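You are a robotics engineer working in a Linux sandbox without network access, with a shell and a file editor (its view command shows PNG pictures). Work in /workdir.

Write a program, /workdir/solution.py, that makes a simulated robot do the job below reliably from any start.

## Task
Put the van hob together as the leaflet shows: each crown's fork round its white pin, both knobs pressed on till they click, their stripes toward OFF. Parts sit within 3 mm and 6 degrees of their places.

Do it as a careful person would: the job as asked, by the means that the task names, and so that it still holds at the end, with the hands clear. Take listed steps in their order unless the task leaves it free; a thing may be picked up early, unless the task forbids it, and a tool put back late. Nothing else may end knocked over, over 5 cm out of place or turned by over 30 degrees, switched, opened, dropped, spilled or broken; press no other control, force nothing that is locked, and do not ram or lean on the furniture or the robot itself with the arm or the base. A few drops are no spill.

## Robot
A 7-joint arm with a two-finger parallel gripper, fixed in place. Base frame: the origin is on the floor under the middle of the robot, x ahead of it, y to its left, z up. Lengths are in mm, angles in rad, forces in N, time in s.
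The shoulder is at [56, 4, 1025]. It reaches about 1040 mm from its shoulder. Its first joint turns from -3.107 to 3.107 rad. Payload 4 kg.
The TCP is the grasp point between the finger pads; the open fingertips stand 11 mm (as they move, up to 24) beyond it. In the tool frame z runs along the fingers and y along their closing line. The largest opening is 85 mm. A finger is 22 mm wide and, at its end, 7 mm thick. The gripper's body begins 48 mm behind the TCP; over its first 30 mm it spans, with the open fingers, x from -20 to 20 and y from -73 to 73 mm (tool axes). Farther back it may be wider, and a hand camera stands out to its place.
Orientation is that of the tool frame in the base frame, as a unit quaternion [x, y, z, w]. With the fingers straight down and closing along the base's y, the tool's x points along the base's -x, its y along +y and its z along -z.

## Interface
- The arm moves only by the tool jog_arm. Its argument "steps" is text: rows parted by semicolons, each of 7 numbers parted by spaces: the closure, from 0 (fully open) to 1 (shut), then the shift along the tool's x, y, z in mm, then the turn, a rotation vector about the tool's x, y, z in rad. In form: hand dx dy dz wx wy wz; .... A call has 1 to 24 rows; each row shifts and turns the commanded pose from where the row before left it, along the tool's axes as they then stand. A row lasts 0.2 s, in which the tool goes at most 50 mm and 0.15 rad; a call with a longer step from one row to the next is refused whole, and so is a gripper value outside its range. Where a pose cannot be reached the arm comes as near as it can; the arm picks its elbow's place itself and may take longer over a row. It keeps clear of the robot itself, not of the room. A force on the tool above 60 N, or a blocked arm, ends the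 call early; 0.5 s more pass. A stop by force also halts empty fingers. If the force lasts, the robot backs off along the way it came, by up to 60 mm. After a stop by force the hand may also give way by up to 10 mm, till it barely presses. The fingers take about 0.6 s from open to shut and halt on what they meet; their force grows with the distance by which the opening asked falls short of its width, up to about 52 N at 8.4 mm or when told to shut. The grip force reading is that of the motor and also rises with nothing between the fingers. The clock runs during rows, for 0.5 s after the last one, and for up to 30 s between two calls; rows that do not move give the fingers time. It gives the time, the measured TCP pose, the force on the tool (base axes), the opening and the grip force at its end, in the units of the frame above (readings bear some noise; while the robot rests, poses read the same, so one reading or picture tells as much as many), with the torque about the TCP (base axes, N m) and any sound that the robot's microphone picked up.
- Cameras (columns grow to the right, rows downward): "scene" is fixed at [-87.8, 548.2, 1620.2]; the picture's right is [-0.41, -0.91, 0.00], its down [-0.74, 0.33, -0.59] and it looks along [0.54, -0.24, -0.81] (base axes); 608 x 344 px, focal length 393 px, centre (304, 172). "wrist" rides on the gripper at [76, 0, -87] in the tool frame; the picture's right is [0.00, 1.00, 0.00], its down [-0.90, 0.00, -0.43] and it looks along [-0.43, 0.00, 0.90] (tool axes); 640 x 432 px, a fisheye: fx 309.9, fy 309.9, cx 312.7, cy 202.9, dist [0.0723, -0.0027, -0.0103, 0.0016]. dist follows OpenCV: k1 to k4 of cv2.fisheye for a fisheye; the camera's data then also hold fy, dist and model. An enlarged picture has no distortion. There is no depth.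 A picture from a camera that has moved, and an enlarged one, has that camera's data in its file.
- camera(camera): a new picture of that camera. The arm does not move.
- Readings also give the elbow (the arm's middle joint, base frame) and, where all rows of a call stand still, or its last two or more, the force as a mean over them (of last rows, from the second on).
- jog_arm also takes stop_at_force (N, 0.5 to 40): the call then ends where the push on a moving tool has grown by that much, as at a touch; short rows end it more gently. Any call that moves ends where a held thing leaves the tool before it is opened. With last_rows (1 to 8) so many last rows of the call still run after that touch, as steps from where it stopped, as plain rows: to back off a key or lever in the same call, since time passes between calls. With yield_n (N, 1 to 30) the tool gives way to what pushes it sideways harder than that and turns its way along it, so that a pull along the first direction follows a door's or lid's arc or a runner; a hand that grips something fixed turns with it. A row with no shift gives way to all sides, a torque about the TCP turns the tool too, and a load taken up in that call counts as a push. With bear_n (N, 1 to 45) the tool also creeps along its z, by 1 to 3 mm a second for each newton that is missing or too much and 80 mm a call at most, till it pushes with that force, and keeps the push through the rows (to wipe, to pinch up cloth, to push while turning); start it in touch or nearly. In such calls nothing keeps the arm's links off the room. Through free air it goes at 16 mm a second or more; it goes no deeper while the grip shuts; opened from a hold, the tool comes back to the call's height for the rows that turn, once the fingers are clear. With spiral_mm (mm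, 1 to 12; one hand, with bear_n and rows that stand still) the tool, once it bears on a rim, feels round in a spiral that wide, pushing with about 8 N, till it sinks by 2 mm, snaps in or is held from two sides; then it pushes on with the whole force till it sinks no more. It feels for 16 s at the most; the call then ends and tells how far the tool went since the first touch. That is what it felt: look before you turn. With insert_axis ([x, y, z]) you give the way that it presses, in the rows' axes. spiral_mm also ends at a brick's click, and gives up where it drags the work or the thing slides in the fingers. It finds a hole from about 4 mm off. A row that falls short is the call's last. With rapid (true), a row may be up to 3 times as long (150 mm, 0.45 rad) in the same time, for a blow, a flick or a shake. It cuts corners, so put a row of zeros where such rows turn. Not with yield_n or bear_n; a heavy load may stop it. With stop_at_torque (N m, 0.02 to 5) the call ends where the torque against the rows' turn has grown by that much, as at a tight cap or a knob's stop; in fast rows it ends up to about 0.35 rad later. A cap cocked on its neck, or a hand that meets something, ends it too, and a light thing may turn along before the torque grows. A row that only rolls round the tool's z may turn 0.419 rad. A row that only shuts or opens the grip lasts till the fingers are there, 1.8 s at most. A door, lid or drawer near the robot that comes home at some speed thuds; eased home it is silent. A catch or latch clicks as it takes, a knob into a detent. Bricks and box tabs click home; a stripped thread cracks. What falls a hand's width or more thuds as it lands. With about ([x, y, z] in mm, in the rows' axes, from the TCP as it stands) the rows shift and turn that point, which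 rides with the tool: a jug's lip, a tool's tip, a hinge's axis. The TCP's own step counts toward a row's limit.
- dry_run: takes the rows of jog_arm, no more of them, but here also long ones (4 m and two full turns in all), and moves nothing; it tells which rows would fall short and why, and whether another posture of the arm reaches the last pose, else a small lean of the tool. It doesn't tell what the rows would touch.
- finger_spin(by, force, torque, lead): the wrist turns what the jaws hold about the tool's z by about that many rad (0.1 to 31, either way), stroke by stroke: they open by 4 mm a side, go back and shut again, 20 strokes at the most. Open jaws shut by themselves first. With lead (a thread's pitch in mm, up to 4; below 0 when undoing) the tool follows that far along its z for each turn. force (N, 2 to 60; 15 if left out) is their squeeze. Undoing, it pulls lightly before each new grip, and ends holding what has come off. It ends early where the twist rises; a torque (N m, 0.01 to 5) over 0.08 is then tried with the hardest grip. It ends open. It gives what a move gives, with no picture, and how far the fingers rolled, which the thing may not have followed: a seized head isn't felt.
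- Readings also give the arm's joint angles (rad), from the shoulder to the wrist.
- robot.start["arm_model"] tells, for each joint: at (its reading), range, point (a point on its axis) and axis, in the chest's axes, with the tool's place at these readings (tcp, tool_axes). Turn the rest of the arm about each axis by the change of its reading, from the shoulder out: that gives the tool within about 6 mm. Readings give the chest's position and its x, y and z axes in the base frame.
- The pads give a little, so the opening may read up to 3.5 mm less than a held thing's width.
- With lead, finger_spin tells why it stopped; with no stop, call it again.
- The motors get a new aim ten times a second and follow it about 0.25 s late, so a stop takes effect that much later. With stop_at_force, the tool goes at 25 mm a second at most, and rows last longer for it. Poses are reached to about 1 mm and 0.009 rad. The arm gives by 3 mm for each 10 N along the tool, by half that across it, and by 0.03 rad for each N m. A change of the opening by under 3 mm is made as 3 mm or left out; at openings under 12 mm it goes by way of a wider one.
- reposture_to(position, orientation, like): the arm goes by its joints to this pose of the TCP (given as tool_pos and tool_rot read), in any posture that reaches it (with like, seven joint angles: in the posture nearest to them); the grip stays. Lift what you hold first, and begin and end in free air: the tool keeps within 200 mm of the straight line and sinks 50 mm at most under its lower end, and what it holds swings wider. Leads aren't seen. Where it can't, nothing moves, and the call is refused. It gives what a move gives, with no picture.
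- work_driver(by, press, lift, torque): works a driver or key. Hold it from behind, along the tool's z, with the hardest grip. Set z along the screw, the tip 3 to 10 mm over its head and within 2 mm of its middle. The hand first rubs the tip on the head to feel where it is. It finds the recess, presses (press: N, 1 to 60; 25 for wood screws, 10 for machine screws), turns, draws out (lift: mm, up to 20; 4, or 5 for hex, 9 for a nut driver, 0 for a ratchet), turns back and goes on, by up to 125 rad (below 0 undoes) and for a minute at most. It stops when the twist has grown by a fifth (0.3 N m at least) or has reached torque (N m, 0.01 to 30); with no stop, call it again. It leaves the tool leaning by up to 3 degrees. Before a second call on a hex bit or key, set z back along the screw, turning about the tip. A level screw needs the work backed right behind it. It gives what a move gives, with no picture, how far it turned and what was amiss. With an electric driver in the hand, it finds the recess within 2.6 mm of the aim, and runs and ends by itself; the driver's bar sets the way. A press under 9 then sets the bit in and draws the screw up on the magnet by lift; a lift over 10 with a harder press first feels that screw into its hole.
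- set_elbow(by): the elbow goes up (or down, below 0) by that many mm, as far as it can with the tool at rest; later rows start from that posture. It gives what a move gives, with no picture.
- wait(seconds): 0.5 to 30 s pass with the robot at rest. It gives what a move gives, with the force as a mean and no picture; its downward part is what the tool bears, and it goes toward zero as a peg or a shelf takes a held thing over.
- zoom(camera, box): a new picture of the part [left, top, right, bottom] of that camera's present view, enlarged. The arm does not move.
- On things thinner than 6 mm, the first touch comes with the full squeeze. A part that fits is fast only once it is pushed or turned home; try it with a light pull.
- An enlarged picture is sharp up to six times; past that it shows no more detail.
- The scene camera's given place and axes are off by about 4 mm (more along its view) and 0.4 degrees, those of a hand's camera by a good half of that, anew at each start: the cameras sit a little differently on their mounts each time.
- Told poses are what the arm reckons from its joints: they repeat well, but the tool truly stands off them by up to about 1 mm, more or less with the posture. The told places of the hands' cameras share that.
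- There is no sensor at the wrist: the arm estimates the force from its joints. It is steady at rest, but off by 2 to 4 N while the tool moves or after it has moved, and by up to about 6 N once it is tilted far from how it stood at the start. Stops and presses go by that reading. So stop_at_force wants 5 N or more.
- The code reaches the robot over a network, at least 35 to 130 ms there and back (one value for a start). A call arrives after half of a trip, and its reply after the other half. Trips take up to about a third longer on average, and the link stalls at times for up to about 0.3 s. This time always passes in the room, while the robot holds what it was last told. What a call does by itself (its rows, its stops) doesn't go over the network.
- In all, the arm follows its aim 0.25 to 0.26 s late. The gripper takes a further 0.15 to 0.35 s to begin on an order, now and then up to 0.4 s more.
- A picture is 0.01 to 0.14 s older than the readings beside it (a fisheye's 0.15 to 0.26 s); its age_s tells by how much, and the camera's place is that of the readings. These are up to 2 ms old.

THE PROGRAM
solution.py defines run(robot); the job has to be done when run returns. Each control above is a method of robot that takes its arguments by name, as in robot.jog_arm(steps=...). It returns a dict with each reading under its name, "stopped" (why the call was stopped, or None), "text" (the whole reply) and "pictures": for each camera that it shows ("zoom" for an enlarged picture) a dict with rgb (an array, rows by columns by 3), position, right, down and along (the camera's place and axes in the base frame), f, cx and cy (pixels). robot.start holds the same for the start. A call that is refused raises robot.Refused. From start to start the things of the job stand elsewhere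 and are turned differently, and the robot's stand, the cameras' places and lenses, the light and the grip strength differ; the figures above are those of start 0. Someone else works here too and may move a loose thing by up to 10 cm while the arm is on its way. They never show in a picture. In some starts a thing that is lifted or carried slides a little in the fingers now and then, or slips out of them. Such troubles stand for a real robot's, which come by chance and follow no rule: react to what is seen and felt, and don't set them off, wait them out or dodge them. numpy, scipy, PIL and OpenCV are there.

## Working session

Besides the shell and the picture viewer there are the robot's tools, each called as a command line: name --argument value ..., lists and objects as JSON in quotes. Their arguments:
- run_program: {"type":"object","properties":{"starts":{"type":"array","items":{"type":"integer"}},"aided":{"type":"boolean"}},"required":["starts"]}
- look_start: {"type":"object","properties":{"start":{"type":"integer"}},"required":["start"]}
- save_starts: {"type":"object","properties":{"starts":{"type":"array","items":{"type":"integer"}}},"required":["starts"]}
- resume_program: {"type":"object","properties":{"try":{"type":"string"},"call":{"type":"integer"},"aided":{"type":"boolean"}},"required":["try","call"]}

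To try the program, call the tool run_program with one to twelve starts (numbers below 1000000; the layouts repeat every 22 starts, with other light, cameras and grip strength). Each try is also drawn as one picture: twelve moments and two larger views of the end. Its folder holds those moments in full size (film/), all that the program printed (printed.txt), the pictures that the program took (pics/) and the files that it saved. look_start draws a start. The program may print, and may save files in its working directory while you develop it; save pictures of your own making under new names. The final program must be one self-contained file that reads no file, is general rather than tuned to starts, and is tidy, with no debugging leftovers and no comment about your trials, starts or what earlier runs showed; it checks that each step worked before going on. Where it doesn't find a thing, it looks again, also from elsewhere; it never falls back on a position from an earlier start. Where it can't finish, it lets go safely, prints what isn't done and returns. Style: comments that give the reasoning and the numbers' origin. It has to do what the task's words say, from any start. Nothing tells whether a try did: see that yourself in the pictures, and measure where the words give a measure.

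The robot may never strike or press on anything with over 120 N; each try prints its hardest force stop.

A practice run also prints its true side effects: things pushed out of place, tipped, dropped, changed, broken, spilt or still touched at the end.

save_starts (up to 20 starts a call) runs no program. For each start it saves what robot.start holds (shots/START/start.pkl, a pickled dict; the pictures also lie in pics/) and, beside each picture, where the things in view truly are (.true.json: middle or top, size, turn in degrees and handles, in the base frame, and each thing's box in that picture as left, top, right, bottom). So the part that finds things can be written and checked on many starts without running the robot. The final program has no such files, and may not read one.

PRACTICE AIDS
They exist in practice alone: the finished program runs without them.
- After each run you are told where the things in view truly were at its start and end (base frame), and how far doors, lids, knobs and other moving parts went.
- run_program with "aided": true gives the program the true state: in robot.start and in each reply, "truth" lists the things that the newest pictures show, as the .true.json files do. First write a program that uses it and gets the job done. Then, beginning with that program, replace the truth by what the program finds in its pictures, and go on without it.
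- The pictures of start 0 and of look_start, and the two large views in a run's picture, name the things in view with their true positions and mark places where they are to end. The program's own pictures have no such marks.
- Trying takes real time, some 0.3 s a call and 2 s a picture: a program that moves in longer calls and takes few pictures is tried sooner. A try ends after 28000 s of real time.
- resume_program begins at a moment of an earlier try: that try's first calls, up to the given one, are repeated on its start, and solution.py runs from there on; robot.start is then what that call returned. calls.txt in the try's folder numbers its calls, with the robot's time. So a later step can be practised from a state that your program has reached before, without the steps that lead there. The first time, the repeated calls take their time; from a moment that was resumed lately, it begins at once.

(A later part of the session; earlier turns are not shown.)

```bash
cd /workdir && ls -la . src dev bak runs | head -150 && wc -l src/*.py
```

```text
.:
total 116
drwxr-xr-x 10 agent agent  4096 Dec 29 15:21 .
drwxr-xr-x 22 root  root   4096 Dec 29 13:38 ..
drwxr-xr-x  2 agent agent  4096 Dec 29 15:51 __pycache__
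drwxr-xr-x  3 agent agent  4096 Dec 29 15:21 bak
drwxr-xr-x  2 agent agent  4096 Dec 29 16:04 dev
drwxr-xr-x  2 agent agent  4096 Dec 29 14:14 pics
drwxr-xr-x 47 agent agent  4096 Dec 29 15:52 runs
drwxr-xr-x 22 agent agent  4096 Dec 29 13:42 shots
-rw-r--r--  1 agent agent 76706 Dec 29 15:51 solution.py
drwxr-xr-x  2 agent agent  4096 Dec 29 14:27 src
drwxr-xr-x  3 agent agent  4096 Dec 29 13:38 start0

bak:
total 12
drwxr-xr-x  3 agent agent 4096 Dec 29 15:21 .
drwxr-xr-x 10 agent agent 4096 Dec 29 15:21 ..
drwxr-xr-x  2 agent agent 4096 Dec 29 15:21 src_009

dev:
total 148
drwxr-xr-x  2 agent agent 4096 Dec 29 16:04 .
drwxr-xr-x 10 agent agent 4096 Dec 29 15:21 ..
-rw-r--r--  1 agent agent 2866 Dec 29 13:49 base0.py
-rwxr-xr-x  1 agent agent   97 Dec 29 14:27 build.sh
-rw-r--r--  1 agent agent 2528 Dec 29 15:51 collect.py
-rw-r--r--  1 agent agent 1374 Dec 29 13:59 dbg.py
-rw-r--r--  1 agent agent 1396 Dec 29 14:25 env.py
-rw-r--r--  1 agent agent 5212 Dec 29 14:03 exp1.py
-rw-r--r--  1 agent agent 2131 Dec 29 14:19 exp2.py
-rw-r--r--  1 agent agent 1325 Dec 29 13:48 kin.py
-rw-r--r--  1 agent agent 1411 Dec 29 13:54 m1.py
-rw-r--r--  1 agent agent 2242 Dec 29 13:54 m2.py
-rw-r--r--  1 agent agent 1938 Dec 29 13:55 m3.py
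-rw-r--r--  1 agent agent 3325 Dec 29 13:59 m4.py
-rw-r--r--  1 agent agent 1783 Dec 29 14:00 m5.py
-rwxr-xr-x  1 agent agent  142 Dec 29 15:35 mbuild.sh
-rw-r--r--  1 agent agent 2469 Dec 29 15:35 mess.py
-rw-r--r--  1 agent agent  413 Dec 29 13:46 mont.py
-rw-r--r--  1 agent agent  610 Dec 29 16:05 resume.py
-rw-r--r--  1 agent agent 5503 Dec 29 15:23 shim.py
-rw-r--r--  1 agent agent  667 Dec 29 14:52 show.py
-rw-r--r--  1 agent agent  833 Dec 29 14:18 t1.py
-rw-r--r--  1 agent agent  821 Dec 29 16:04 t10.py
-rw-r--r--  1 agent agent 1224 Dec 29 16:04 t11.py
-rw-r--r--  1 agent agent  394 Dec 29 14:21 t2.py
-rw-r--r--  1 agent agent 2440 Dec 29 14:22 t3.py
-rw-r--r--  1 agent agent 1674 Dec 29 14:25 t4.py
-rw-r--r--  1 agent agent  869 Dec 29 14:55 t5.py
-rw-r--r--  1 agent agent  780 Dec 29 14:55 t6.py
-rw-r--r--  1 agent agent 1811 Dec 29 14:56 t7.py
-rw-r--r--  1 agent agent 2053 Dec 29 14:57 t8.py
-rw-r--r--  1 agent agent  993 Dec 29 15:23 t9.py
-rw-r--r--  1 agent agent 1354 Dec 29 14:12 v1.py
-rw-r--r--  1 agent agent  469 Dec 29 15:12 x1.py
-rw-r--r--  1 agent agent  480 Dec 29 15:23 x2.py

runs:
total 188
drwxr-xr-x 47 agent agent 4096 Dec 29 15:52 .
drwxr-xr-x 10 agent agent 4096 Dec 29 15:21 ..
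drwxr-xr-x  4 agent agent 4096 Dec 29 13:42 002_start0
drwxr-xr-x  4 agent agent 4096 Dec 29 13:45 003_start0
drwxr-xr-x  4 agent agent 4096 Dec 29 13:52 004_start0
drwxr-xr-x  4 agent agent 4096 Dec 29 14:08 005_start0
drwxr-xr-x  4 agent agent 4096 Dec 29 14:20 006_start1
drwxr-xr-x  4 agent agent 4096 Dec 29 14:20 006_start2
drwxr-xr-x  4 agent agent 4096 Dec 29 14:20 006_start3
drwxr-xr-x  4 agent agent 4096 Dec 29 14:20 006_start7
drwxr-xr-x  4 agent agent 4096 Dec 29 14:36 007_start0
drwxr-xr-x  4 agent agent 4096 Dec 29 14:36 007_start1
drwxr-xr-x  4 agent agent 4096 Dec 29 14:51 008_start10
drwxr-xr-x  4 agent agent 4096 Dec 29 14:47 008_start11
drwxr-xr-x  4 agent agent 4096 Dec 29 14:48 008_start2
drwxr-xr-x  4 agent agent 4096 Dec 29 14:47 008_start3
drwxr-xr-x  4 agent agent 4096 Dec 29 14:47 008_start4
drwxr-xr-x  4 agent agent 4096 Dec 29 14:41 008_start5
drwxr-xr-x  4 agent agent 4096 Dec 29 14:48 008_start6
drwxr-xr-x  4 agent agent 4096 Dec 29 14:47 008_start7
drwxr-xr-x  4 agent agent 4096 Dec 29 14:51 008_start8
drwxr-xr-x  4 agent agent 4096 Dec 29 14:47 008_start9
drwxr-xr-x  4 agent agent 4096 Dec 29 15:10 009_start10
drwxr-xr-x  4 agent agent 4096 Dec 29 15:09 009_start12
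drwxr-xr-x  4 agent agent 4096 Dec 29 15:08 009_start13
drwxr-xr-x  4 agent agent 4096 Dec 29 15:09 009_start14
drwxr-xr-x  4 agent agent 4096 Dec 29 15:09 009_start15
drwxr-xr-x  4 agent agent 4096 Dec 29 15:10 009_start16
drwxr-xr-x  4 agent agent 4096 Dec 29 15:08 009_start17
drwxr-xr-x  4 agent agent 4096 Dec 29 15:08 009_start18
drwxr-xr-x  4 agent agent 4096 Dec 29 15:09 009_start19
drwxr-xr-x  4 agent agent 4096 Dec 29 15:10 009_start5
drwxr-xr-x  4 agent agent 4096 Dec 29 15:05 009_start8
drwxr-xr-x  3 agent agent 4096 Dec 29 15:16 010_start8
drwxr-xr-x  4 agent agent 4096 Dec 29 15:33 011_start8
drwxr-xr-x  4 agent agent 4096 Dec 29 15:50 012_start0
drwxr-xr-x  4 agent agent 4096 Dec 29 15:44 012_start3
drwxr-xr-x  4 agent agent 4096 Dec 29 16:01 013_start1
drwxr-xr-x  4 agent agent 4096 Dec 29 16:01 013_start11
drwxr-xr-x  4 agent agent 4096 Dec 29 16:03 013_start13
drwxr-xr-x  4 agent agent 4096 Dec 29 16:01 013_start14
drwxr-xr-x  4 agent agent 4096 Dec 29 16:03 013_start17
drwxr-xr-x  4 agent agent 4096 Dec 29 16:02 013_start2
drwxr-xr-x  4 agent agent 4096 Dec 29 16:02 013_start4
drwxr-xr-x  4 agent agent 4096 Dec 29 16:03 013_start6
drwxr-xr-x  4 agent agent 4096 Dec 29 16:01 013_start7
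drwxr-xr-x  4 agent agent 4096 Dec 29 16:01 013_start9

src:
total 88
drwxr-xr-x  2 agent agent  4096 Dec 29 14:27 .
drwxr-xr-x 10 agent agent  4096 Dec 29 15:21 ..
-rw-r--r--  1 agent agent  2151 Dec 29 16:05 a_head.py
-rw-r--r--  1 agent agent 10969 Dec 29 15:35 b_shapes.py
-rw-r--r--  1 agent agent 11480 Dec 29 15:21 c_vision.py
-rw-r--r--  1 agent agent  6613 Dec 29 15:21 d_arm.py
-rw-r--r--  1 agent agent  2313 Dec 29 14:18 e_eye.py
-rw-r--r--  1 agent agent  6886 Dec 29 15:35 f_find.py
-rw-r--r--  1 agent agent 12941 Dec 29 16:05 g_bench.py
-rw-r--r--  1 agent agent 14943 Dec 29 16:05 h_job.py
   79 src/a_head.py
  209 src/b_shapes.py
  213 src/c_vision.py
  140 src/d_arm.py
   47 src/e_eye.py
  125 src/f_find.py
  225 src/g_bench.py
  328 src/h_job.py
 1366 total
```

```bash
cd /workdir && cat src/a_head.py src/b_shapes.py
```

```text
"""Put the van hob together: crowns, lids, pan supports, knobs (the leaflet's order).

Every part is handled the same way: find it, grip it, see how it lies in the fingers, see its seat
from the same spot, lower it by feel, let go and look whether it sits right.
Lengths are in mm; angles are in degrees unless they are called rad. A pose is a 4x4 matrix.
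"""
import functools
import itertools
import re

import cv2
import numpy as np
from scipy.ndimage import distance_transform_edt, gaussian_filter1d, map_coordinates, maximum_filter
from scipy.optimize import least_squares
from scipy.spatial import cKDTree
from scipy.spatial.transform import Rotation


class Trouble(Exception):
    """A step did not work; the text says what was seen or felt."""


# ---------------------------------------------------------------------------------------- poses

def pose(place=(0, 0, 0), axes=None):
    T = np.eye(4)
    T[:3, 3] = place
    if axes is not None:
        T[:3, :3] = axes
    return T


def turn(axis, angle):
    return pose(axes=Rotation.from_euler(axis, angle, degrees=True).as_matrix())


def flat(x, y, z, yaw):
    return pose((x, y, z)) @ turn('z', yaw)


def nudge(d):
    """The pose for a shift d[:3] and a rotation vector d[3:] (degrees)."""
    return pose(d[:3], Rotation.from_rotvec(np.radians(d[3:])).as_matrix())


def offset(A, B):
    """The six numbers d with A @ nudge(d) = B."""
    D = inv(A) @ B
    return np.r_[D[:3, 3], np.degrees(Rotation.from_matrix(D[:3, :3]).as_rotvec())]


def inv(T):
    return pose(-T[:3, :3].T @ T[:3, 3], T[:3, :3].T)


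def carry(T, points):
    return np.asarray(points, float) @ T[:3, :3].T + T[:3, 3]


def lifted(T, by):
    return pose((0, 0, by)) @ T


def yaw_of(T):
    return np.degrees(np.arctan2(T[1, 0], T[0, 0]))


def lean_of(T):
    return np.degrees(np.arccos(np.clip(T[2, 2], -1, 1)))


def wrap(angle, period=360.0):
    return (angle + period / 2) % period - period / 2


def hand_pose(place, heading, tilt):
    """Fingers down, the camera toward `heading`, the fingertips swung that way by `tilt`."""
    return flat(*place, heading) @ turn('x', 180) @ turn('y', tilt)


# --------------------------------------------------------------------------------------- shapes

def circle(r, z, x=0.0, y=0.0, n=32):
    a = np.arange(n) * 2 * np.pi / n
    return np.c_[x + r * np.cos(a), y + r * np.sin(a), np.full(n, float(z))]


def lathe(*profile, x=0.0, y=0.0, n=32):
    """A convex round body from (radius, height) pairs."""
    return np.vstack([circle(r, z, x, y, n) for r, z in profile])


def block(xs, ys, zs, bevel=0.0):
    corners = np.array(list(itertools.product(xs, ys, zs)), float)
    if not bevel:
        return corners
    inward = np.sign(corners.mean(0) - corners) * bevel
    return np.vstack([corners + inward * (1 - axis) for axis in np.eye(3)])


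class Shape:
    """What a camera can see of a thing: the outline of its convex `solids`, and `marks`, which are
    closed lines on its top or its underside. A sign tells which side of an edge is the brighter:
    +1 outside, -1 inside, 0 either."""

    def __init__(self, solids, sign, marks=()):
        self.solids, self.sign, self.marks = solids, sign, marks

    def at(self, T):
        return [carry(T, s) for s in self.solids]


# All sizes below were measured on enlarged pictures. A part's origin is the middle of its
# underside, with z up and x toward its fork, its stripe or one of its bars.

def crown_shape(r, spigot, bore):
    # The prongs' sides mirror the table, so only their top faces show.
    prongs = [block((r - 2, r + 11.1), (3.2 * s, 5.8 * s), (11.8, 12.7)) for s in (-1, 1)]
    return Shape([lathe((r, 9), (r, 20)), lathe((spigot - 1, 0), (spigot, 1), (spigot, 9))] + prongs, 0,
                 [(circle(r, 20), 0), (circle(bore, 20), 0), (circle(spigot - 1, 0), 0), (circle(bore, 0), 0)])


def lid_shape(r, spigot):
    return Shape([lathe((r, 6), (r, 12), (r - 2, 14)), lathe((spigot, 0), (spigot, 6))], 1,
                 [(circle(r - 2, 14), 0), (circle(spigot, 0), 0)])


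def knob_shape():
    stripe = np.array([[2.1, -1.5, 26.1], [16, -1.5, 26.1], [16, 1.5, 26.1], [2.1, 1.5, 26.1]])
    return Shape([lathe((18, 0), (18, 12)), block((-17.2, 17.2), (-6, 6), (11, 26), 1.8)], 1, [(stripe, -1)])


def support_shape():
    hoop = np.array([circle(r, z, n=40) for r in (64, 68) for z in (10, 15)])
    solids = [hoop[:, [k, (k + 1) % 40]].reshape(-1, 3) for k in range(40)]
    for quarter in (turn('z', 90 * k) for k in range(4)):
        solids.append(carry(quarter, lathe((1.8, 0), (3, 1.5), (3, 41), x=66, n=12)))
        solids.append(carry(quarter, block((22, 68.5), (-2, 2), (40, 49), 0.8)))
    return Shape(solids, 1)


# The hob's origin lies midway between the burners, level with the eight black grommets that take
# the supports' legs; x runs to the small burner and y from the knobs to the back.
HOB_HEIGHT = 42.4
HOB_BOX = block((-190, 190), (-135, 85), (-HOB_HEIGHT, -2.4))
GROMMETS = np.array([(x + dx, dy, 0) for x in (-90, 90)
                     for dx in (-46.67, 46.67) for dy in (-46.67, 46.67)])
SPINDLES = np.array([(-40, -101, 0), (40, -101, 0)], float)
# What stands on its plate, as cylinders (x, y, radius, top): spindles, burner cups and white pins.
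FIXTURES = [(-40, -101, 9, 13), (40, -101, 9, 13), (-90, 0, 26, 10), (90, 0, 20, 10),
            (-90, -33, 2, 20), (90, -27, 2, 20)]
HOB = Shape([lathe((7.5, 0), (7.5, -0.4), x=x, y=y, n=24) for x, y, _ in GROMMETS], 1)


def fingertip(gap):
    """How far the fingertips stand beyond the TCP: they swing on 57.5 mm links."""
    return np.sqrt(57.5 ** 2 - (gap / 2 - 5.7) ** 2) - 33.3


def hand_solids(gap):
    """The gripper in the tool frame, a little oversize: palm, pads, finger backs and links."""
    tip, y = fingertip(gap), gap / 2
    solids = [block((-20, 20), (-40, 40), (-80, -52)), block((-38, 38), (-45, 45), (-140, -74))]
    for s in (-1, 1):
        def slab(x, inner, outer, *zs):
            return block((-x, x), (s * inner, s * outer), zs)
        solids += [slab(11.3, y - 0.2, y + 7.5, tip - 38, tip + 0.3),
                   np.vstack([slab(8, y + 1, y + 9, tip - 5), slab(10, y + 1, y + 17, tip - 39, tip - 22)]),
                   np.vstack([slab(20, y + 1, y + 13, tip - 38), slab(20, 6, 22, -64)]),
                   np.vstack([slab(15, y + 1, y + 32, tip - 42, tip - 52), slab(15, 30, 72, -72)])]
    return solids


class Grip:
    """A way to hold a part where it is `width` thick, with the fingertips at `tip` in its frame.
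    An upright hand reaches only some 720 mm out, so far parts need a tilted or twisted one;
    `cost` prefers the plainest. `take` and `hold` are tool poses in the part's frame."""

    def __init__(self, cost, width, tip, heading, tilt, twist=0):
        self.cost, self.width, self.opening = cost, width, width + 12
        self.hold = hand_pose(tip, heading, tilt) @ pose((0, 0, -fingertip(width)))
        # A twisted hand leans round a fin or bar, which then squares itself between the fingers.
        self.take = pose(tip) @ turn('x', twist) @ inv(pose(tip)) @ self.hold


def corner(tilt):
    """How far the lower corner of a tilted finger, 22 mm wide, lies under the middle of its tip."""
    return 11 * abs(np.sin(np.radians(tilt)))


class Kind:
    """A kind of part. It fits in a cylinder of `radius` and `height`, looks the same every `period`
    degrees (0: all round) and starts to enter its seat `entry` mm above it. From above it shows
    the round edges `rings` (radius, height). After a fall it may lie tipped over by one of `leans`;
    it is then taken by its `rim` (width, height, headings)."""

    def __init__(self, name, shape, radius, height, period, entry, rings, grips, leans=(), rim=(0, 0, ())):
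        self.name, self.shape, self.radius, self.height = name, shape, radius, height
        self.period, self.entry, self.rings, self.leans, self.rim = period, entry, rings, leans, rim
        self.grips = sorted(grips, key=lambda grip: grip.cost)
        self.turns = [turn('z', a) for a in range(0, 360, period or 15)]
        self.points = np.unique(np.vstack(shape.solids).round(), axis=0)

    def spread(self, shift, height, lean):
        return shift, shift, height, lean, lean, 5 if self.period else 0.01

    def middle(self, T):
        return carry(T, (0, 0, self.height / 2))

    def agrees(self, T, seat):
        """Whether the pose T is that of the seat, well within the 3 mm and 6 degrees allowed."""
        d = offset(seat, T)
        askew = wrap(d[5], self.period) if self.period else 0
        return np.linalg.norm(d[:3]) < 2.5 and np.hypot(lean_of(inv(seat) @ T), askew) < 5

    def resting(self, attitude, place):
        """The pose in which the part, turned like `attitude`, touches a level floor at `place`."""
        return pose(place - np.r_[self.middle(attitude)[:2], carry(attitude, self.points)[:, 2].min()]) @ attitude

    def attitudes(self, leans, step):
        """The part tipped by these angles to every side, `step` degrees apart. A fork points upward
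        in them, and is looked for later; a fin or bars change the outline and are tried all round."""
        spins = range(180, 180 + self.period // 2 + step, step) if self.shape.sign and self.period else [180]
        return [turn('z', side) @ turn('y', lean) @ turn('z', spin)
                for lean in leans for side in range(0, 360 if lean % 180 else 1, step) for spin in spins]

    def rim_grips(self):
        """Grips across the rim from all round. A rim that lies flat on the table is reached only by
        a corner of the pads."""
        width, z, headings = self.rim
        return [Grip(cost, width, carry(hand_pose((0, 0, z), heading, tilt), (aside, 0, beyond)), heading, tilt)
                for cost, aside, beyond in ((0, 0, 8), (0.5, 5, 5), (0.5, -5, 5), (1, 8, 3), (1, -8, 3))
                for heading in headings for tilt in range(-180, 180, 10)]


def crown(name, r, spigot, bore):
    # The rim grips as if it had twelve sides, with a corner at the fork. Its flats, 15 and 45
    # degrees from there, hold it from turning and keep the fork clear of the fingers.
    width, flats = 2 * r * np.cos(np.pi / 12), (-45, -15, 15, 45, 135, 165, 195, 225)
    tilts = range(-15, 36, 5)
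    grips = [Grip(abs(wrap(side, 180)) / 60 + abs(tilt - 15) / 30, width, (0, 0, 10), side, tilt)
             for side in flats for tilt in tilts]
    # Close beside something there may be room only for a grip along the fork.
    grips += [Grip(3 + abs(tilt) / 30, 2 * r + 11, (5.5, 0, 3.5 + corner(tilt)), side, tilt)
              for side in (-90, 90) for tilt in tilts if abs(tilt) <= 20]
    return Kind(name, crown_shape(r, spigot, bore), r + 11, 20, 360, 10.2, [(r, 20), (bore, 20)], grips,
                (90, 180), (width, 12, flats))


def lid(name, r, spigot):
    # The rim lies only 6 to 12 mm over the table.
    grips = [Grip(abs(tilt - 15) / 20, 2 * r, (0, 0, max(5.5, 2 + corner(tilt))), 0, tilt) for tilt in range(0, 36, 5)]
    return Kind(name, lid_shape(r, spigot), r, 14, 0, 6, [(r, 10)], grips, (180,), (2 * r, 7.5, [0]))


def support():
    # By a bar near its inner end, where the support balances best and the fingers still miss the lid.
    grips = [Grip(abs(tilt - 20) / 30 + abs(twist) / 4, 4, (-35, 0, 38), 0, tilt, twist)
             for tilt in range(10, 56, 5) for twist in range(-20, 21, 4)]
    return Kind('pan support', support_shape(), 69, 49, 90, 8.7, [(64, 12.5), (68.5, 12.5)], grips)


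def knob():
    # By the fin, with the fingertips just over the skirt, on which they can bear to push it home;
    # by the skirt itself where there is no room for that.
    tilts = range(-20, 21, 5)
    grips = [Grip(abs(tilt) / 10 + abs(twist) / 4, 12, (0, 0, 13 + corner(tilt) + abs(twist) / 10), side, tilt, twist)
             for side in (0, 180) for tilt in tilts for twist in range(-12, 13, 4)]
    grips += [Grip(5 + abs(tilt) / 10, 36, (0, 0, 3 + corner(tilt)), side, tilt)
              for side in range(0, 360, 15) for tilt in tilts]
    return Kind('knob', knob_shape(), 18, 26, 360, 11, [(18, 8)], grips, (90, 130, 180), (36, 6, range(0, 360, 15)))


LARGE_CROWN, SMALL_CROWN = crown('large crown', 27, 18.3, 12.9), crown('small crown', 21, 14, 9.9)
LARGE_LID, SMALL_LID = lid('large lid', 28, 11), lid('small lid', 22, 8)
SUPPORT, KNOB = support(), knob()
KINDS = LARGE_CROWN, SMALL_CROWN, LARGE_LID, SMALL_LID, SUPPORT, KNOB

# The leaflet's steps, with each part's seat in the hob's frame. The pins stand in front of the
# burners (-y), the grommets diagonally round them, and the OFF marks behind the spindles (+y).
STEPS = [('large crown', LARGE_CROWN, flat(-90, 0, 0.8, -90)),
         ('small crown', SMALL_CROWN, flat(90, 0, 0.8, -90)),
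         ('large lid', LARGE_LID, flat(-90, 0, 14.3, 0)),
         ('small lid', SMALL_LID, flat(90, 0, 14.3, 0)),
         ('left pan support', SUPPORT, flat(-90, 0, -8.8, 45)),
         ('right pan support', SUPPORT, flat(90, 0, -8.8, 45)),
         ('left knob', KNOB, flat(-40, -101, 1.7, 90)),
         ('right knob', KNOB, flat(40, -101, 1.7, 90))]
```

```bash
cd /workdir && cat src/c_vision.py src/d_arm.py
```

```text
# --------------------------------------------------------------------------------------- vision

class View:
    """One picture with its camera. `mount` corrects the camera's told pose, in its own axes."""

    def __init__(self, pic, mount):
        self.rgb = np.asarray(pic['rgb'], np.float32)
        axes = Rotation.from_matrix(np.c_[pic['right'], pic['down'], pic['along']]).as_matrix()
        self.told = pose(pic['position'], axes)
        self.camera = self.told @ mount
        self.f, self.centre = pic['f'], np.array([pic['cx'], pic['cy']]) - 0.5
        self.dist = pic.get('dist')
        self.hidden = np.zeros(self.rgb.shape[:2], np.uint8)
        self._slopes = {}

    def project(self, points, camera=None):
        Q = carry(inv(self.camera if camera is None else camera), points)
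        if self.dist is None:
            return self.centre + self.f * Q[..., :2] / np.maximum(Q[..., 2:], 1.0)
        r = np.hypot(Q[..., 0], Q[..., 1]) + 1e-9
        return self.centre + self.f * Q[..., :2] * (self._bend(np.arctan2(r, Q[..., 2])) / r)[..., None]

    def _bend(self, a):
        a = np.minimum(a, 1.6)
        return a * np.polyval([*self.dist[::-1], 1.0], a * a)

    def rays(self, uv):
        q = (np.asarray(uv, float) - self.centre) / self.f
        r = np.linalg.norm(q, axis=-1, keepdims=True) + 1e-9
        grid = np.linspace(0, 1.5, 300)
        a = np.arctan(r) if self.dist is None else np.interp(r, self._bend(grid), grid)
        return np.concatenate([q / r * np.sin(a), np.cos(a)], -1) @ self.camera[:3, :3].T

    def on_plane(self, uv, z):
        d = self.rays(uv)
        return self.camera[:3, 3] + d * (z - self.camera[2, 3]) / np.minimum(d[..., 2:], -0.05)

    def scale(self, point):
        """Pixels per mm at a point."""
        return self.f / np.linalg.norm(point - self.camera[:3, 3])

    def read(self, image, uv, outside=0.0):
        grid = np.asarray(uv, np.float32).reshape(-1, 2)
        rows = -(-len(grid) // 1000)     # cv2.remap takes no long single row
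        grid = np.resize(grid, (rows, 1000, 2))
        got = cv2.remap(image, grid, None, cv2.INTER_LINEAR, borderValue=(outside,) * 4)
        return got.reshape(rows * 1000, -1)[:uv.size // 2].reshape(uv.shape[:-1] + image.shape[2:])

    def clear(self, uv):
        """Which of these pixels lie in the picture and are not hidden."""
        return self.read(self.hidden, uv, 255) == 0

    def cover(self, solids, grow=0):
        mask = np.zeros_like(self.hidden)
        for s in solids:
            hull = cv2.convexHull(np.clip(self.project(s), -8000, 8000).astype(np.float32))
            cv2.fillConvexPoly(mask, np.round(hull * 16).astype(np.int32), 255, shift=4)
        if grow:
            mask = cv2.dilate(mask, cv2.getStructuringElement(cv2.MORPH_ELLIPSE, (2 * grow + 1,) * 2))
        return mask

    def hide(self, solids, grow=4):
        self.hidden |= self.cover(solids, grow)

    def slopes(self, blur):
        """The colours' change per pixel to the right and down, and their local mean."""
        if blur not in self._slopes:
            soft = cv2.GaussianBlur(self.rgb, (0, 0), blur)
            self._slopes[blur] = [cv2.Sobel(soft, -1, 1, 0) / 8, cv2.Sobel(soft, -1, 0, 1) / 8, soft]
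        return self._slopes[blur]

    def contrast(self, uv, normal, sign, blur):
        """Height of the step across the edge at uv, and that height as a share of the brightness.
        A step along the edge, or one the wrong way round, counts against it."""
        gx, gy, soft = (self.read(image, uv) for image in self.slopes(blur))
        nx, ny = normal[..., :1], normal[..., 1:]
        across, along = gx * nx + gy * ny, gy * nx - gx * ny
        step = np.where(sign == 0, np.abs(across).mean(-1), sign * across.mean(-1))
        step = (step - 0.7 * np.abs(along).mean(-1)) * blur * 2.5    # 2.5 = sqrt(2 pi)
        return step, step / (soft.mean(-1) + 30)


def edge_points(view, shape, T, count=260):
    """Points on the shape's visible edges (its own frame), with their pixel normals and signs."""
    outline = view.cover(shape.at(T))
    loops = [(s[cv2.convexHull(view.project(carry(T, s)).astype(np.float32), returnPoints=False)[:, 0]],
              shape.sign, True) for s in shape.solids]
    eye = carry(inv(T), view.camera[:3, 3])[2]
    loops += [(line, sign, False) for line, sign in shape.marks if (eye > line[0, 2] if line[0, 2] else eye < 0)]
    points, normals, signs = [], [], []
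    for line, sign, outer in loops:
        uv = view.project(carry(T, line))
        side = np.roll(uv, -1, 0) - uv
        length = np.linalg.norm(side, axis=1) + 1e-9
        start = np.r_[0, np.cumsum(length)]
        s = np.arange(1.0, start[-1], 2.0)
        k = np.searchsorted(start, s) - 1
        part = ((s - start[k]) / length[k])[:, None]
        hand = np.sign(np.sum(uv[:, 0] * side[:, 1] - uv[:, 1] * side[:, 0]))
        normal = hand * side[k][:, ::-1] * (1, -1) / length[k, None]
        at = uv[k] + part * side[k]
        seen = view.clear(at)
        if outer and len(at):
            seen &= (view.read(outline, at + 2 * normal) < 128) & (view.read(outline, at + 5 * normal) < 128)
        points.append((line[k] + part * (np.roll(line, -1, 0) - line)[k])[seen])
        normals.append(normal[seen])
        signs.append(np.full(seen.sum(), sign))
    points, normals, signs = np.vstack(points), np.vstack(normals), np.concatenate(signs)
    keep = np.linspace(0, len(points) - 1, min(count, len(points))).astype(int)
    return points[keep], normals[keep], signs[keep]


def edge_scores(view, edges, poses, slack):
    """For each pose, how clearly (0 to 1) the picture shows each edge point to within `slack` mm."""
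    points, normals, signs = edges
    blur = float(np.clip(round(0.5 * slack * view.scale(poses[0, :3, 3])), 1, 8))
    uv = view.project(np.einsum('kij,nj->kni', poses[:, :3, :3], points) + poses[:, None, :3, 3])
    return np.clip(view.contrast(uv, normals, signs, blur)[1] / 0.35, 0, 1) * view.clear(uv)


def best_shift(view, shape, T, shifts, slack):
    """The score and the pose for that shift of T whose edges the picture shows best."""
    edges = edge_points(view, shape, T, 160)
    if len(edges[0]) < 20:
        return 0.0, T
    scores = edge_scores(view, edges, shifts @ T, slack).mean(1)
    return scores.max(), shifts[scores.argmax()] @ T


def best_turn(view, shape, T, span, stay):
    """The score and the pose for the best turn of T about its own axis, by up to `span` either way;
    each degree costs `stay`. Only edges that move across themselves count (fork, stripe, bars):
    among all the round ones they would weigh too little to tell one prong from the other."""
    fine = np.arange(-5, 5.1, 0.5)
    turns = np.array([turn('z', a) for a in fine])
    best = 0.0, T
    for angle in range(5 - span, span, 10):
        middle = T @ turn('z', angle)
        points, normals, signs = edge_points(view, shape, middle, 1000)
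        motion = view.project(carry(middle @ turn('z', 1), points)) - view.project(carry(middle, points))
        telling = np.abs((motion * normals).sum(1)) > 0.5 * np.linalg.norm(motion, axis=1)
        if telling.sum() > 10:
            scores = edge_scores(view, (points[telling], normals[telling], signs[telling]), middle @ turns, 0.5)
            scores = scores.sum(1) / (telling.sum() + 15) - stay * np.abs(angle + fine)  # 15: few match by chance
            best = max(best, (scores.max(), middle @ turns[scores.argmax()]), key=lambda b: b[0])
    return best


class Fit:
    """A pose refined on a picture's edges. `match` is the share of visible edge points that found
    their edge; `points`, `pixels` and `normals` are those pairs."""

    def __init__(self, view, shape, T, spread, reach=2.0, prior=None, count=300):
        # `spread` is the doubt in each of the six numbers of nudge(), about `prior`.
        prior = T if prior is None else prior
        self.pose, self.match, self.points = T, 0.0, np.zeros((0, 3))
        per_mm = view.scale(T[:3, 3])
        close = max(0.2 * per_mm, 0.7)      # an edge within 0.2 mm, or 0.7 px, counts as found
        for width in np.maximum(reach * per_mm * np.array([1, 0.5, 0.25, 0]), 3 * close):
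            points, normals, signs = edge_points(view, shape, self.pose, count)
            if len(points) < 20:
                self.match = 0.0
                return
            base = view.project(carry(self.pose, points))
            peaks, strength = self._peaks(view, base, normals, signs, width)
            for tolerance in np.geomspace(max(width / 2, close), max(width / 5, close / 1.5), 4):
                moved = ((view.project(carry(self.pose, points)) - base) * normals).sum(1)
                worth = strength / (1 + ((peaks - moved[:, None]) / tolerance) ** 2)
                pick = np.arange(len(points)), worth.argmax(1)
                miss = peaks[pick] - moved
                weight = strength[pick] / (1 + (miss / tolerance) ** 2) ** 2 / tolerance ** 2
                self._step(view, points, normals, miss, weight, prior, spread)
        found = (strength[pick] > 0) & (np.abs(miss) < close)
        self.match = found.mean()
        self.points, self.normals = points[found], normals[found]
        self.pixels = (base + peaks[pick][:, None] * normals)[found]
        self.found, self.tried = found, points

    @staticmethod
    def _peaks(view, base, normals, signs, width):
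        """Steps in brightness along each normal: how far out they lie, and their weight (0 to 1)."""
        s = np.arange(-width - 1, width + 1.1, 0.5)
        uv = base[:, None] + s[None, :, None] * normals[:, None]
        step, share = view.contrast(uv, normals[:, None], signs[:, None], 1.0)
        step = gaussian_filter1d(step, 1.0, axis=1)
        left, mid, right = step[:, :-2], step[:, 1:-1], step[:, 2:]
        top = (mid > left) & (mid >= right) & (share[:, 1:-1] > 0.045) & view.clear(uv[:, 1:-1])
        where = s[1:-1] + 0.25 * (left - right) / np.minimum(left - 2 * mid + right, -1e-6)
        # Grain makes small steps everywhere; one far weaker than its neighbour is not the edge.
        top &= mid > 0.2 * mid.max(1, keepdims=True)
        return np.where(top, where, 1e3), np.clip(share[:, 1:-1] / 0.3, 0, 1) * top

    def _step(self, view, points, normals, miss, weight, prior, spread):
        now = view.project(carry(self.pose, points))
        J = np.array([((view.project(carry(self.pose @ nudge(d), points)) - now) * normals).sum(1)
                      for d in 0.01 * np.eye(6)]).T / 0.01
        hold = np.diag(1 / np.square(spread))
        weight = weight * 0.25              # neighbouring points err alike, so they count less
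        A = J.T @ (J * weight[:, None]) + hold
        self.doubt = np.sqrt(np.diag(np.linalg.inv(A)))
        d = np.linalg.solve(A, J.T @ (weight * miss) + hold @ offset(self.pose, prior))
        self.pose = self.pose @ nudge(d)


def locate(view, shape, guesses, span, spread, axes=np.eye(3)[:2], refine=3):
    """The best fit near any of the guessed poses, each tried up to `span` along two axes."""
    pitch = max(span / 6, 1.5)
    steps = np.arange(-span, span + 0.1, pitch)
    shifts = np.array([pose(np.array(d) @ axes) for d in itertools.product(steps, steps)])
    ranked = sorted((best_shift(view, shape, T, shifts, pitch) for T in guesses), key=lambda s: -s[0])
    return max((Fit(view, shape, T, spread, reach=1.5 * pitch) for _, T in ranked[:refine]), key=lambda f: f.match)


# ------------------------------------------------------------------------------------------ arm

class Arm:
    """Moves and readings. Rows are relative, so every move is planned from the measured pose."""

    def __init__(self, robot):
        self.robot, self.reply, self.closure, self.clicks = robot, robot.start, 0.0, 0
        model = robot.start['arm_model']
        chest = pose(robot.start['chest position'], np.array(robot.start['chest axes']).T)
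        joint = carry(chest, model['point'])
        self.shoulder = np.array([joint[0, 0], joint[0, 1], joint[1, 2]])
        self.upper, self.fore, self.hand = np.linalg.norm(
            np.diff([joint[1], joint[3], joint[5], carry(chest, model['tcp'])], axis=0), axis=1)

    @property
    def pose(self):
        return pose(self.reply['tool_pos'], Rotation.from_quat(self.reply['tool_rot']).as_matrix())

    @property
    def gap(self):
        return self.reply['finger_gap']

    @property
    def push(self):
        """The upward force on the tool."""
        return self.reply['force'][2]

    def call(self, control, **arguments):
        try:
            self.reply = getattr(self.robot, control)(**arguments)
        except self.robot.Refused as refusal:
            raise Trouble('%s was refused: %s' % (control, refusal))
        self.clicks += bool(re.search(r'heard:.*(snap|click)', self.reply['text']))
        return self.reply['stopped']

    def bearing(self, point):
        return np.degrees(np.arctan2(point[1] - self.shoulder[1], point[0] - self.shoulder[0]))

    def wrist(self, T):
        return T[:3, 3] - self.hand * T[:3, 2] - self.shoulder

    def joints(self, T):
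        """The joint angles (rad) for a tool pose with the elbow straight up; None if out of reach."""
        w = self.wrist(T)
        a, b, d = self.upper, self.fore, np.linalg.norm(w)
        if not a - b + 1 < d < a + b:
            return None
        swing = np.arctan2(w[1], w[0])
        lift = np.arctan2(np.hypot(w[0], w[1]), w[2]) - np.arccos((a * a + d * d - b * b) / (2 * a * d))
        elbow = np.arccos((d * d - a * a - b * b) / (2 * a * b))
        M = Rotation.from_euler('ZY', (swing, lift + elbow)).as_matrix().T @ T[:3, :3] @ np.diag([-1, -1, 1])
        roll, bend, spin = np.arctan2(M[1, 2], M[0, 2]), np.arccos(M[2, 2]), np.arctan2(M[2, 1], -M[2, 0])
        return np.array([swing, lift, 0, elbow, -roll, bend, -spin])

    def strain(self, T):
        """0 for an easy pose, more near a joint's end or a singular posture, inf beyond them."""
        q = self.joints(T)
        if q is None or not (0.3 < q[3] < 2.45 and 0.2 < q[5] < 1.98 and abs(q[4]) < 2.2):
            return np.inf
        over = (0.7 - q[3], q[3] - 2.2, 0.55 - q[5], q[5] - 1.8, abs(q[4]) - 1.3, abs(q[6]) - 2.7)
        return 5 * sum(max(0, x) for x in over)

    def within_reach(self, T):
        """T, drawn in toward the shoulder if the arm would be at full stretch there."""
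        w = self.wrist(T)
        room = np.sqrt(max((self.upper + self.fore - 9) ** 2 - w[2] ** 2, 0))
        share = min(room / np.hypot(w[0], w[1]), 1.0)
        return pose((*(w[:2] * (share - 1)), 0)) @ T

    def follow(self, path, **options):
        """Runs through these poses, one a row. Gives the reason if the robot stopped early."""
        rows = []
        for A, B in zip([self.pose] + list(path), path):
            d = offset(A, B)
            rows.append('%.4f %.3f %.3f %.3f %.5f %.5f %.5f' % (self.closure, *d[:3], *np.radians(d[3:])))
        for k in range(0, len(rows), 24):
            stopped = self.call('jog_arm', steps='; '.join(rows[k:k + 24]), **options)
            if stopped:
                return stopped
        return None

    def path(self, goal, step):
        """Poses straight to the goal. The hand turns the way that keeps the last joint off its ends."""
        start = self.pose
        spin = wrap(yaw_of(goal) - yaw_of(start))
        q = self.joints(goal)
        if q is not None and abs(spin) > 20:
            now = self.reply['joint angles'][6]
            wanted = np.degrees(q[6] - now) + wrap(self.bearing(goal[:3, 3]) - self.bearing(start[:3, 3]))
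            spin += 360 * round((wanted - spin) / 360)
        rest = Rotation.from_matrix(start[:3, :3].T @ turn('z', -spin)[:3, :3] @ goal[:3, :3]).as_rotvec()
        way = goal[:3, 3] - start[:3, 3]
        # A row may turn 0.15 rad; the first and the last row are half steps, to start and stop softly.
        n = int(max(np.linalg.norm(way) / step, (np.radians(abs(spin)) + np.linalg.norm(rest)) / 0.14)) + 1
        shares = np.r_[(np.arange(n) + 0.5) / n, 1.0]
        return [self.within_reach(pose(start[:3, 3] + s * way) @ turn('z', s * spin)
                                  @ pose(axes=start[:3, :3] @ Rotation.from_rotvec(s * rest).as_matrix()))
                for s in shares]

    def line(self, goal, step=40.0, **options):
        return self.follow(self.path(goal, step), **options)

    def move(self, goal):
        """A move through free air, which has to arrive."""
        for _ in range(3):
            stopped = self.line(goal)
            if stopped:
                raise Trouble('the arm stopped: ' + stopped)
            short = offset(self.within_reach(goal), self.pose)
            if np.linalg.norm(short[:3]) < 6 and np.linalg.norm(short[3:]) < 2:
                return
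            self.call('set_elbow', by=300)
        raise Trouble('the arm does not get to %s' % goal[:3, 3].round())

    def unwind(self, bearing):
        """Draws the hand up and in, and there takes the elbow-up posture, looking out along
        `bearing`. Long jogs let the elbow drift, and the joints then meet their ends unforeseen."""
        def home(bearing):
            return flat(*self.shoulder, bearing) @ hand_pose((400, 0, 75), 0, 35)
        near = home(self.bearing(self.pose[:3, 3]))[:3, 3]
        self.line(self.within_reach(lifted(self.pose, np.clip(near[2] - self.pose[2, 3], 0, 150))))
        self.line(pose(near, self.pose[:3, :3]))
        T = home(bearing)
        try:
            self.call('reposture_to', position=list(T[:3, 3]), like=list(self.joints(T)),
                      orientation=list(Rotation.from_matrix(T[:3, :3]).as_quat()))
        except Trouble:
            self.move(T)

    def grip(self, closure):
        self.closure = float(np.clip(closure, 0, 1))
        self.follow([self.pose] * 3)

    def open_to(self, gap):
        self.grip(1 - gap / 85.0)

    def rest(self):
        """Lets the arm settle: a picture is up to 0.26 s older than the pose told with it."""
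        self.call('wait', seconds=0.5)
```

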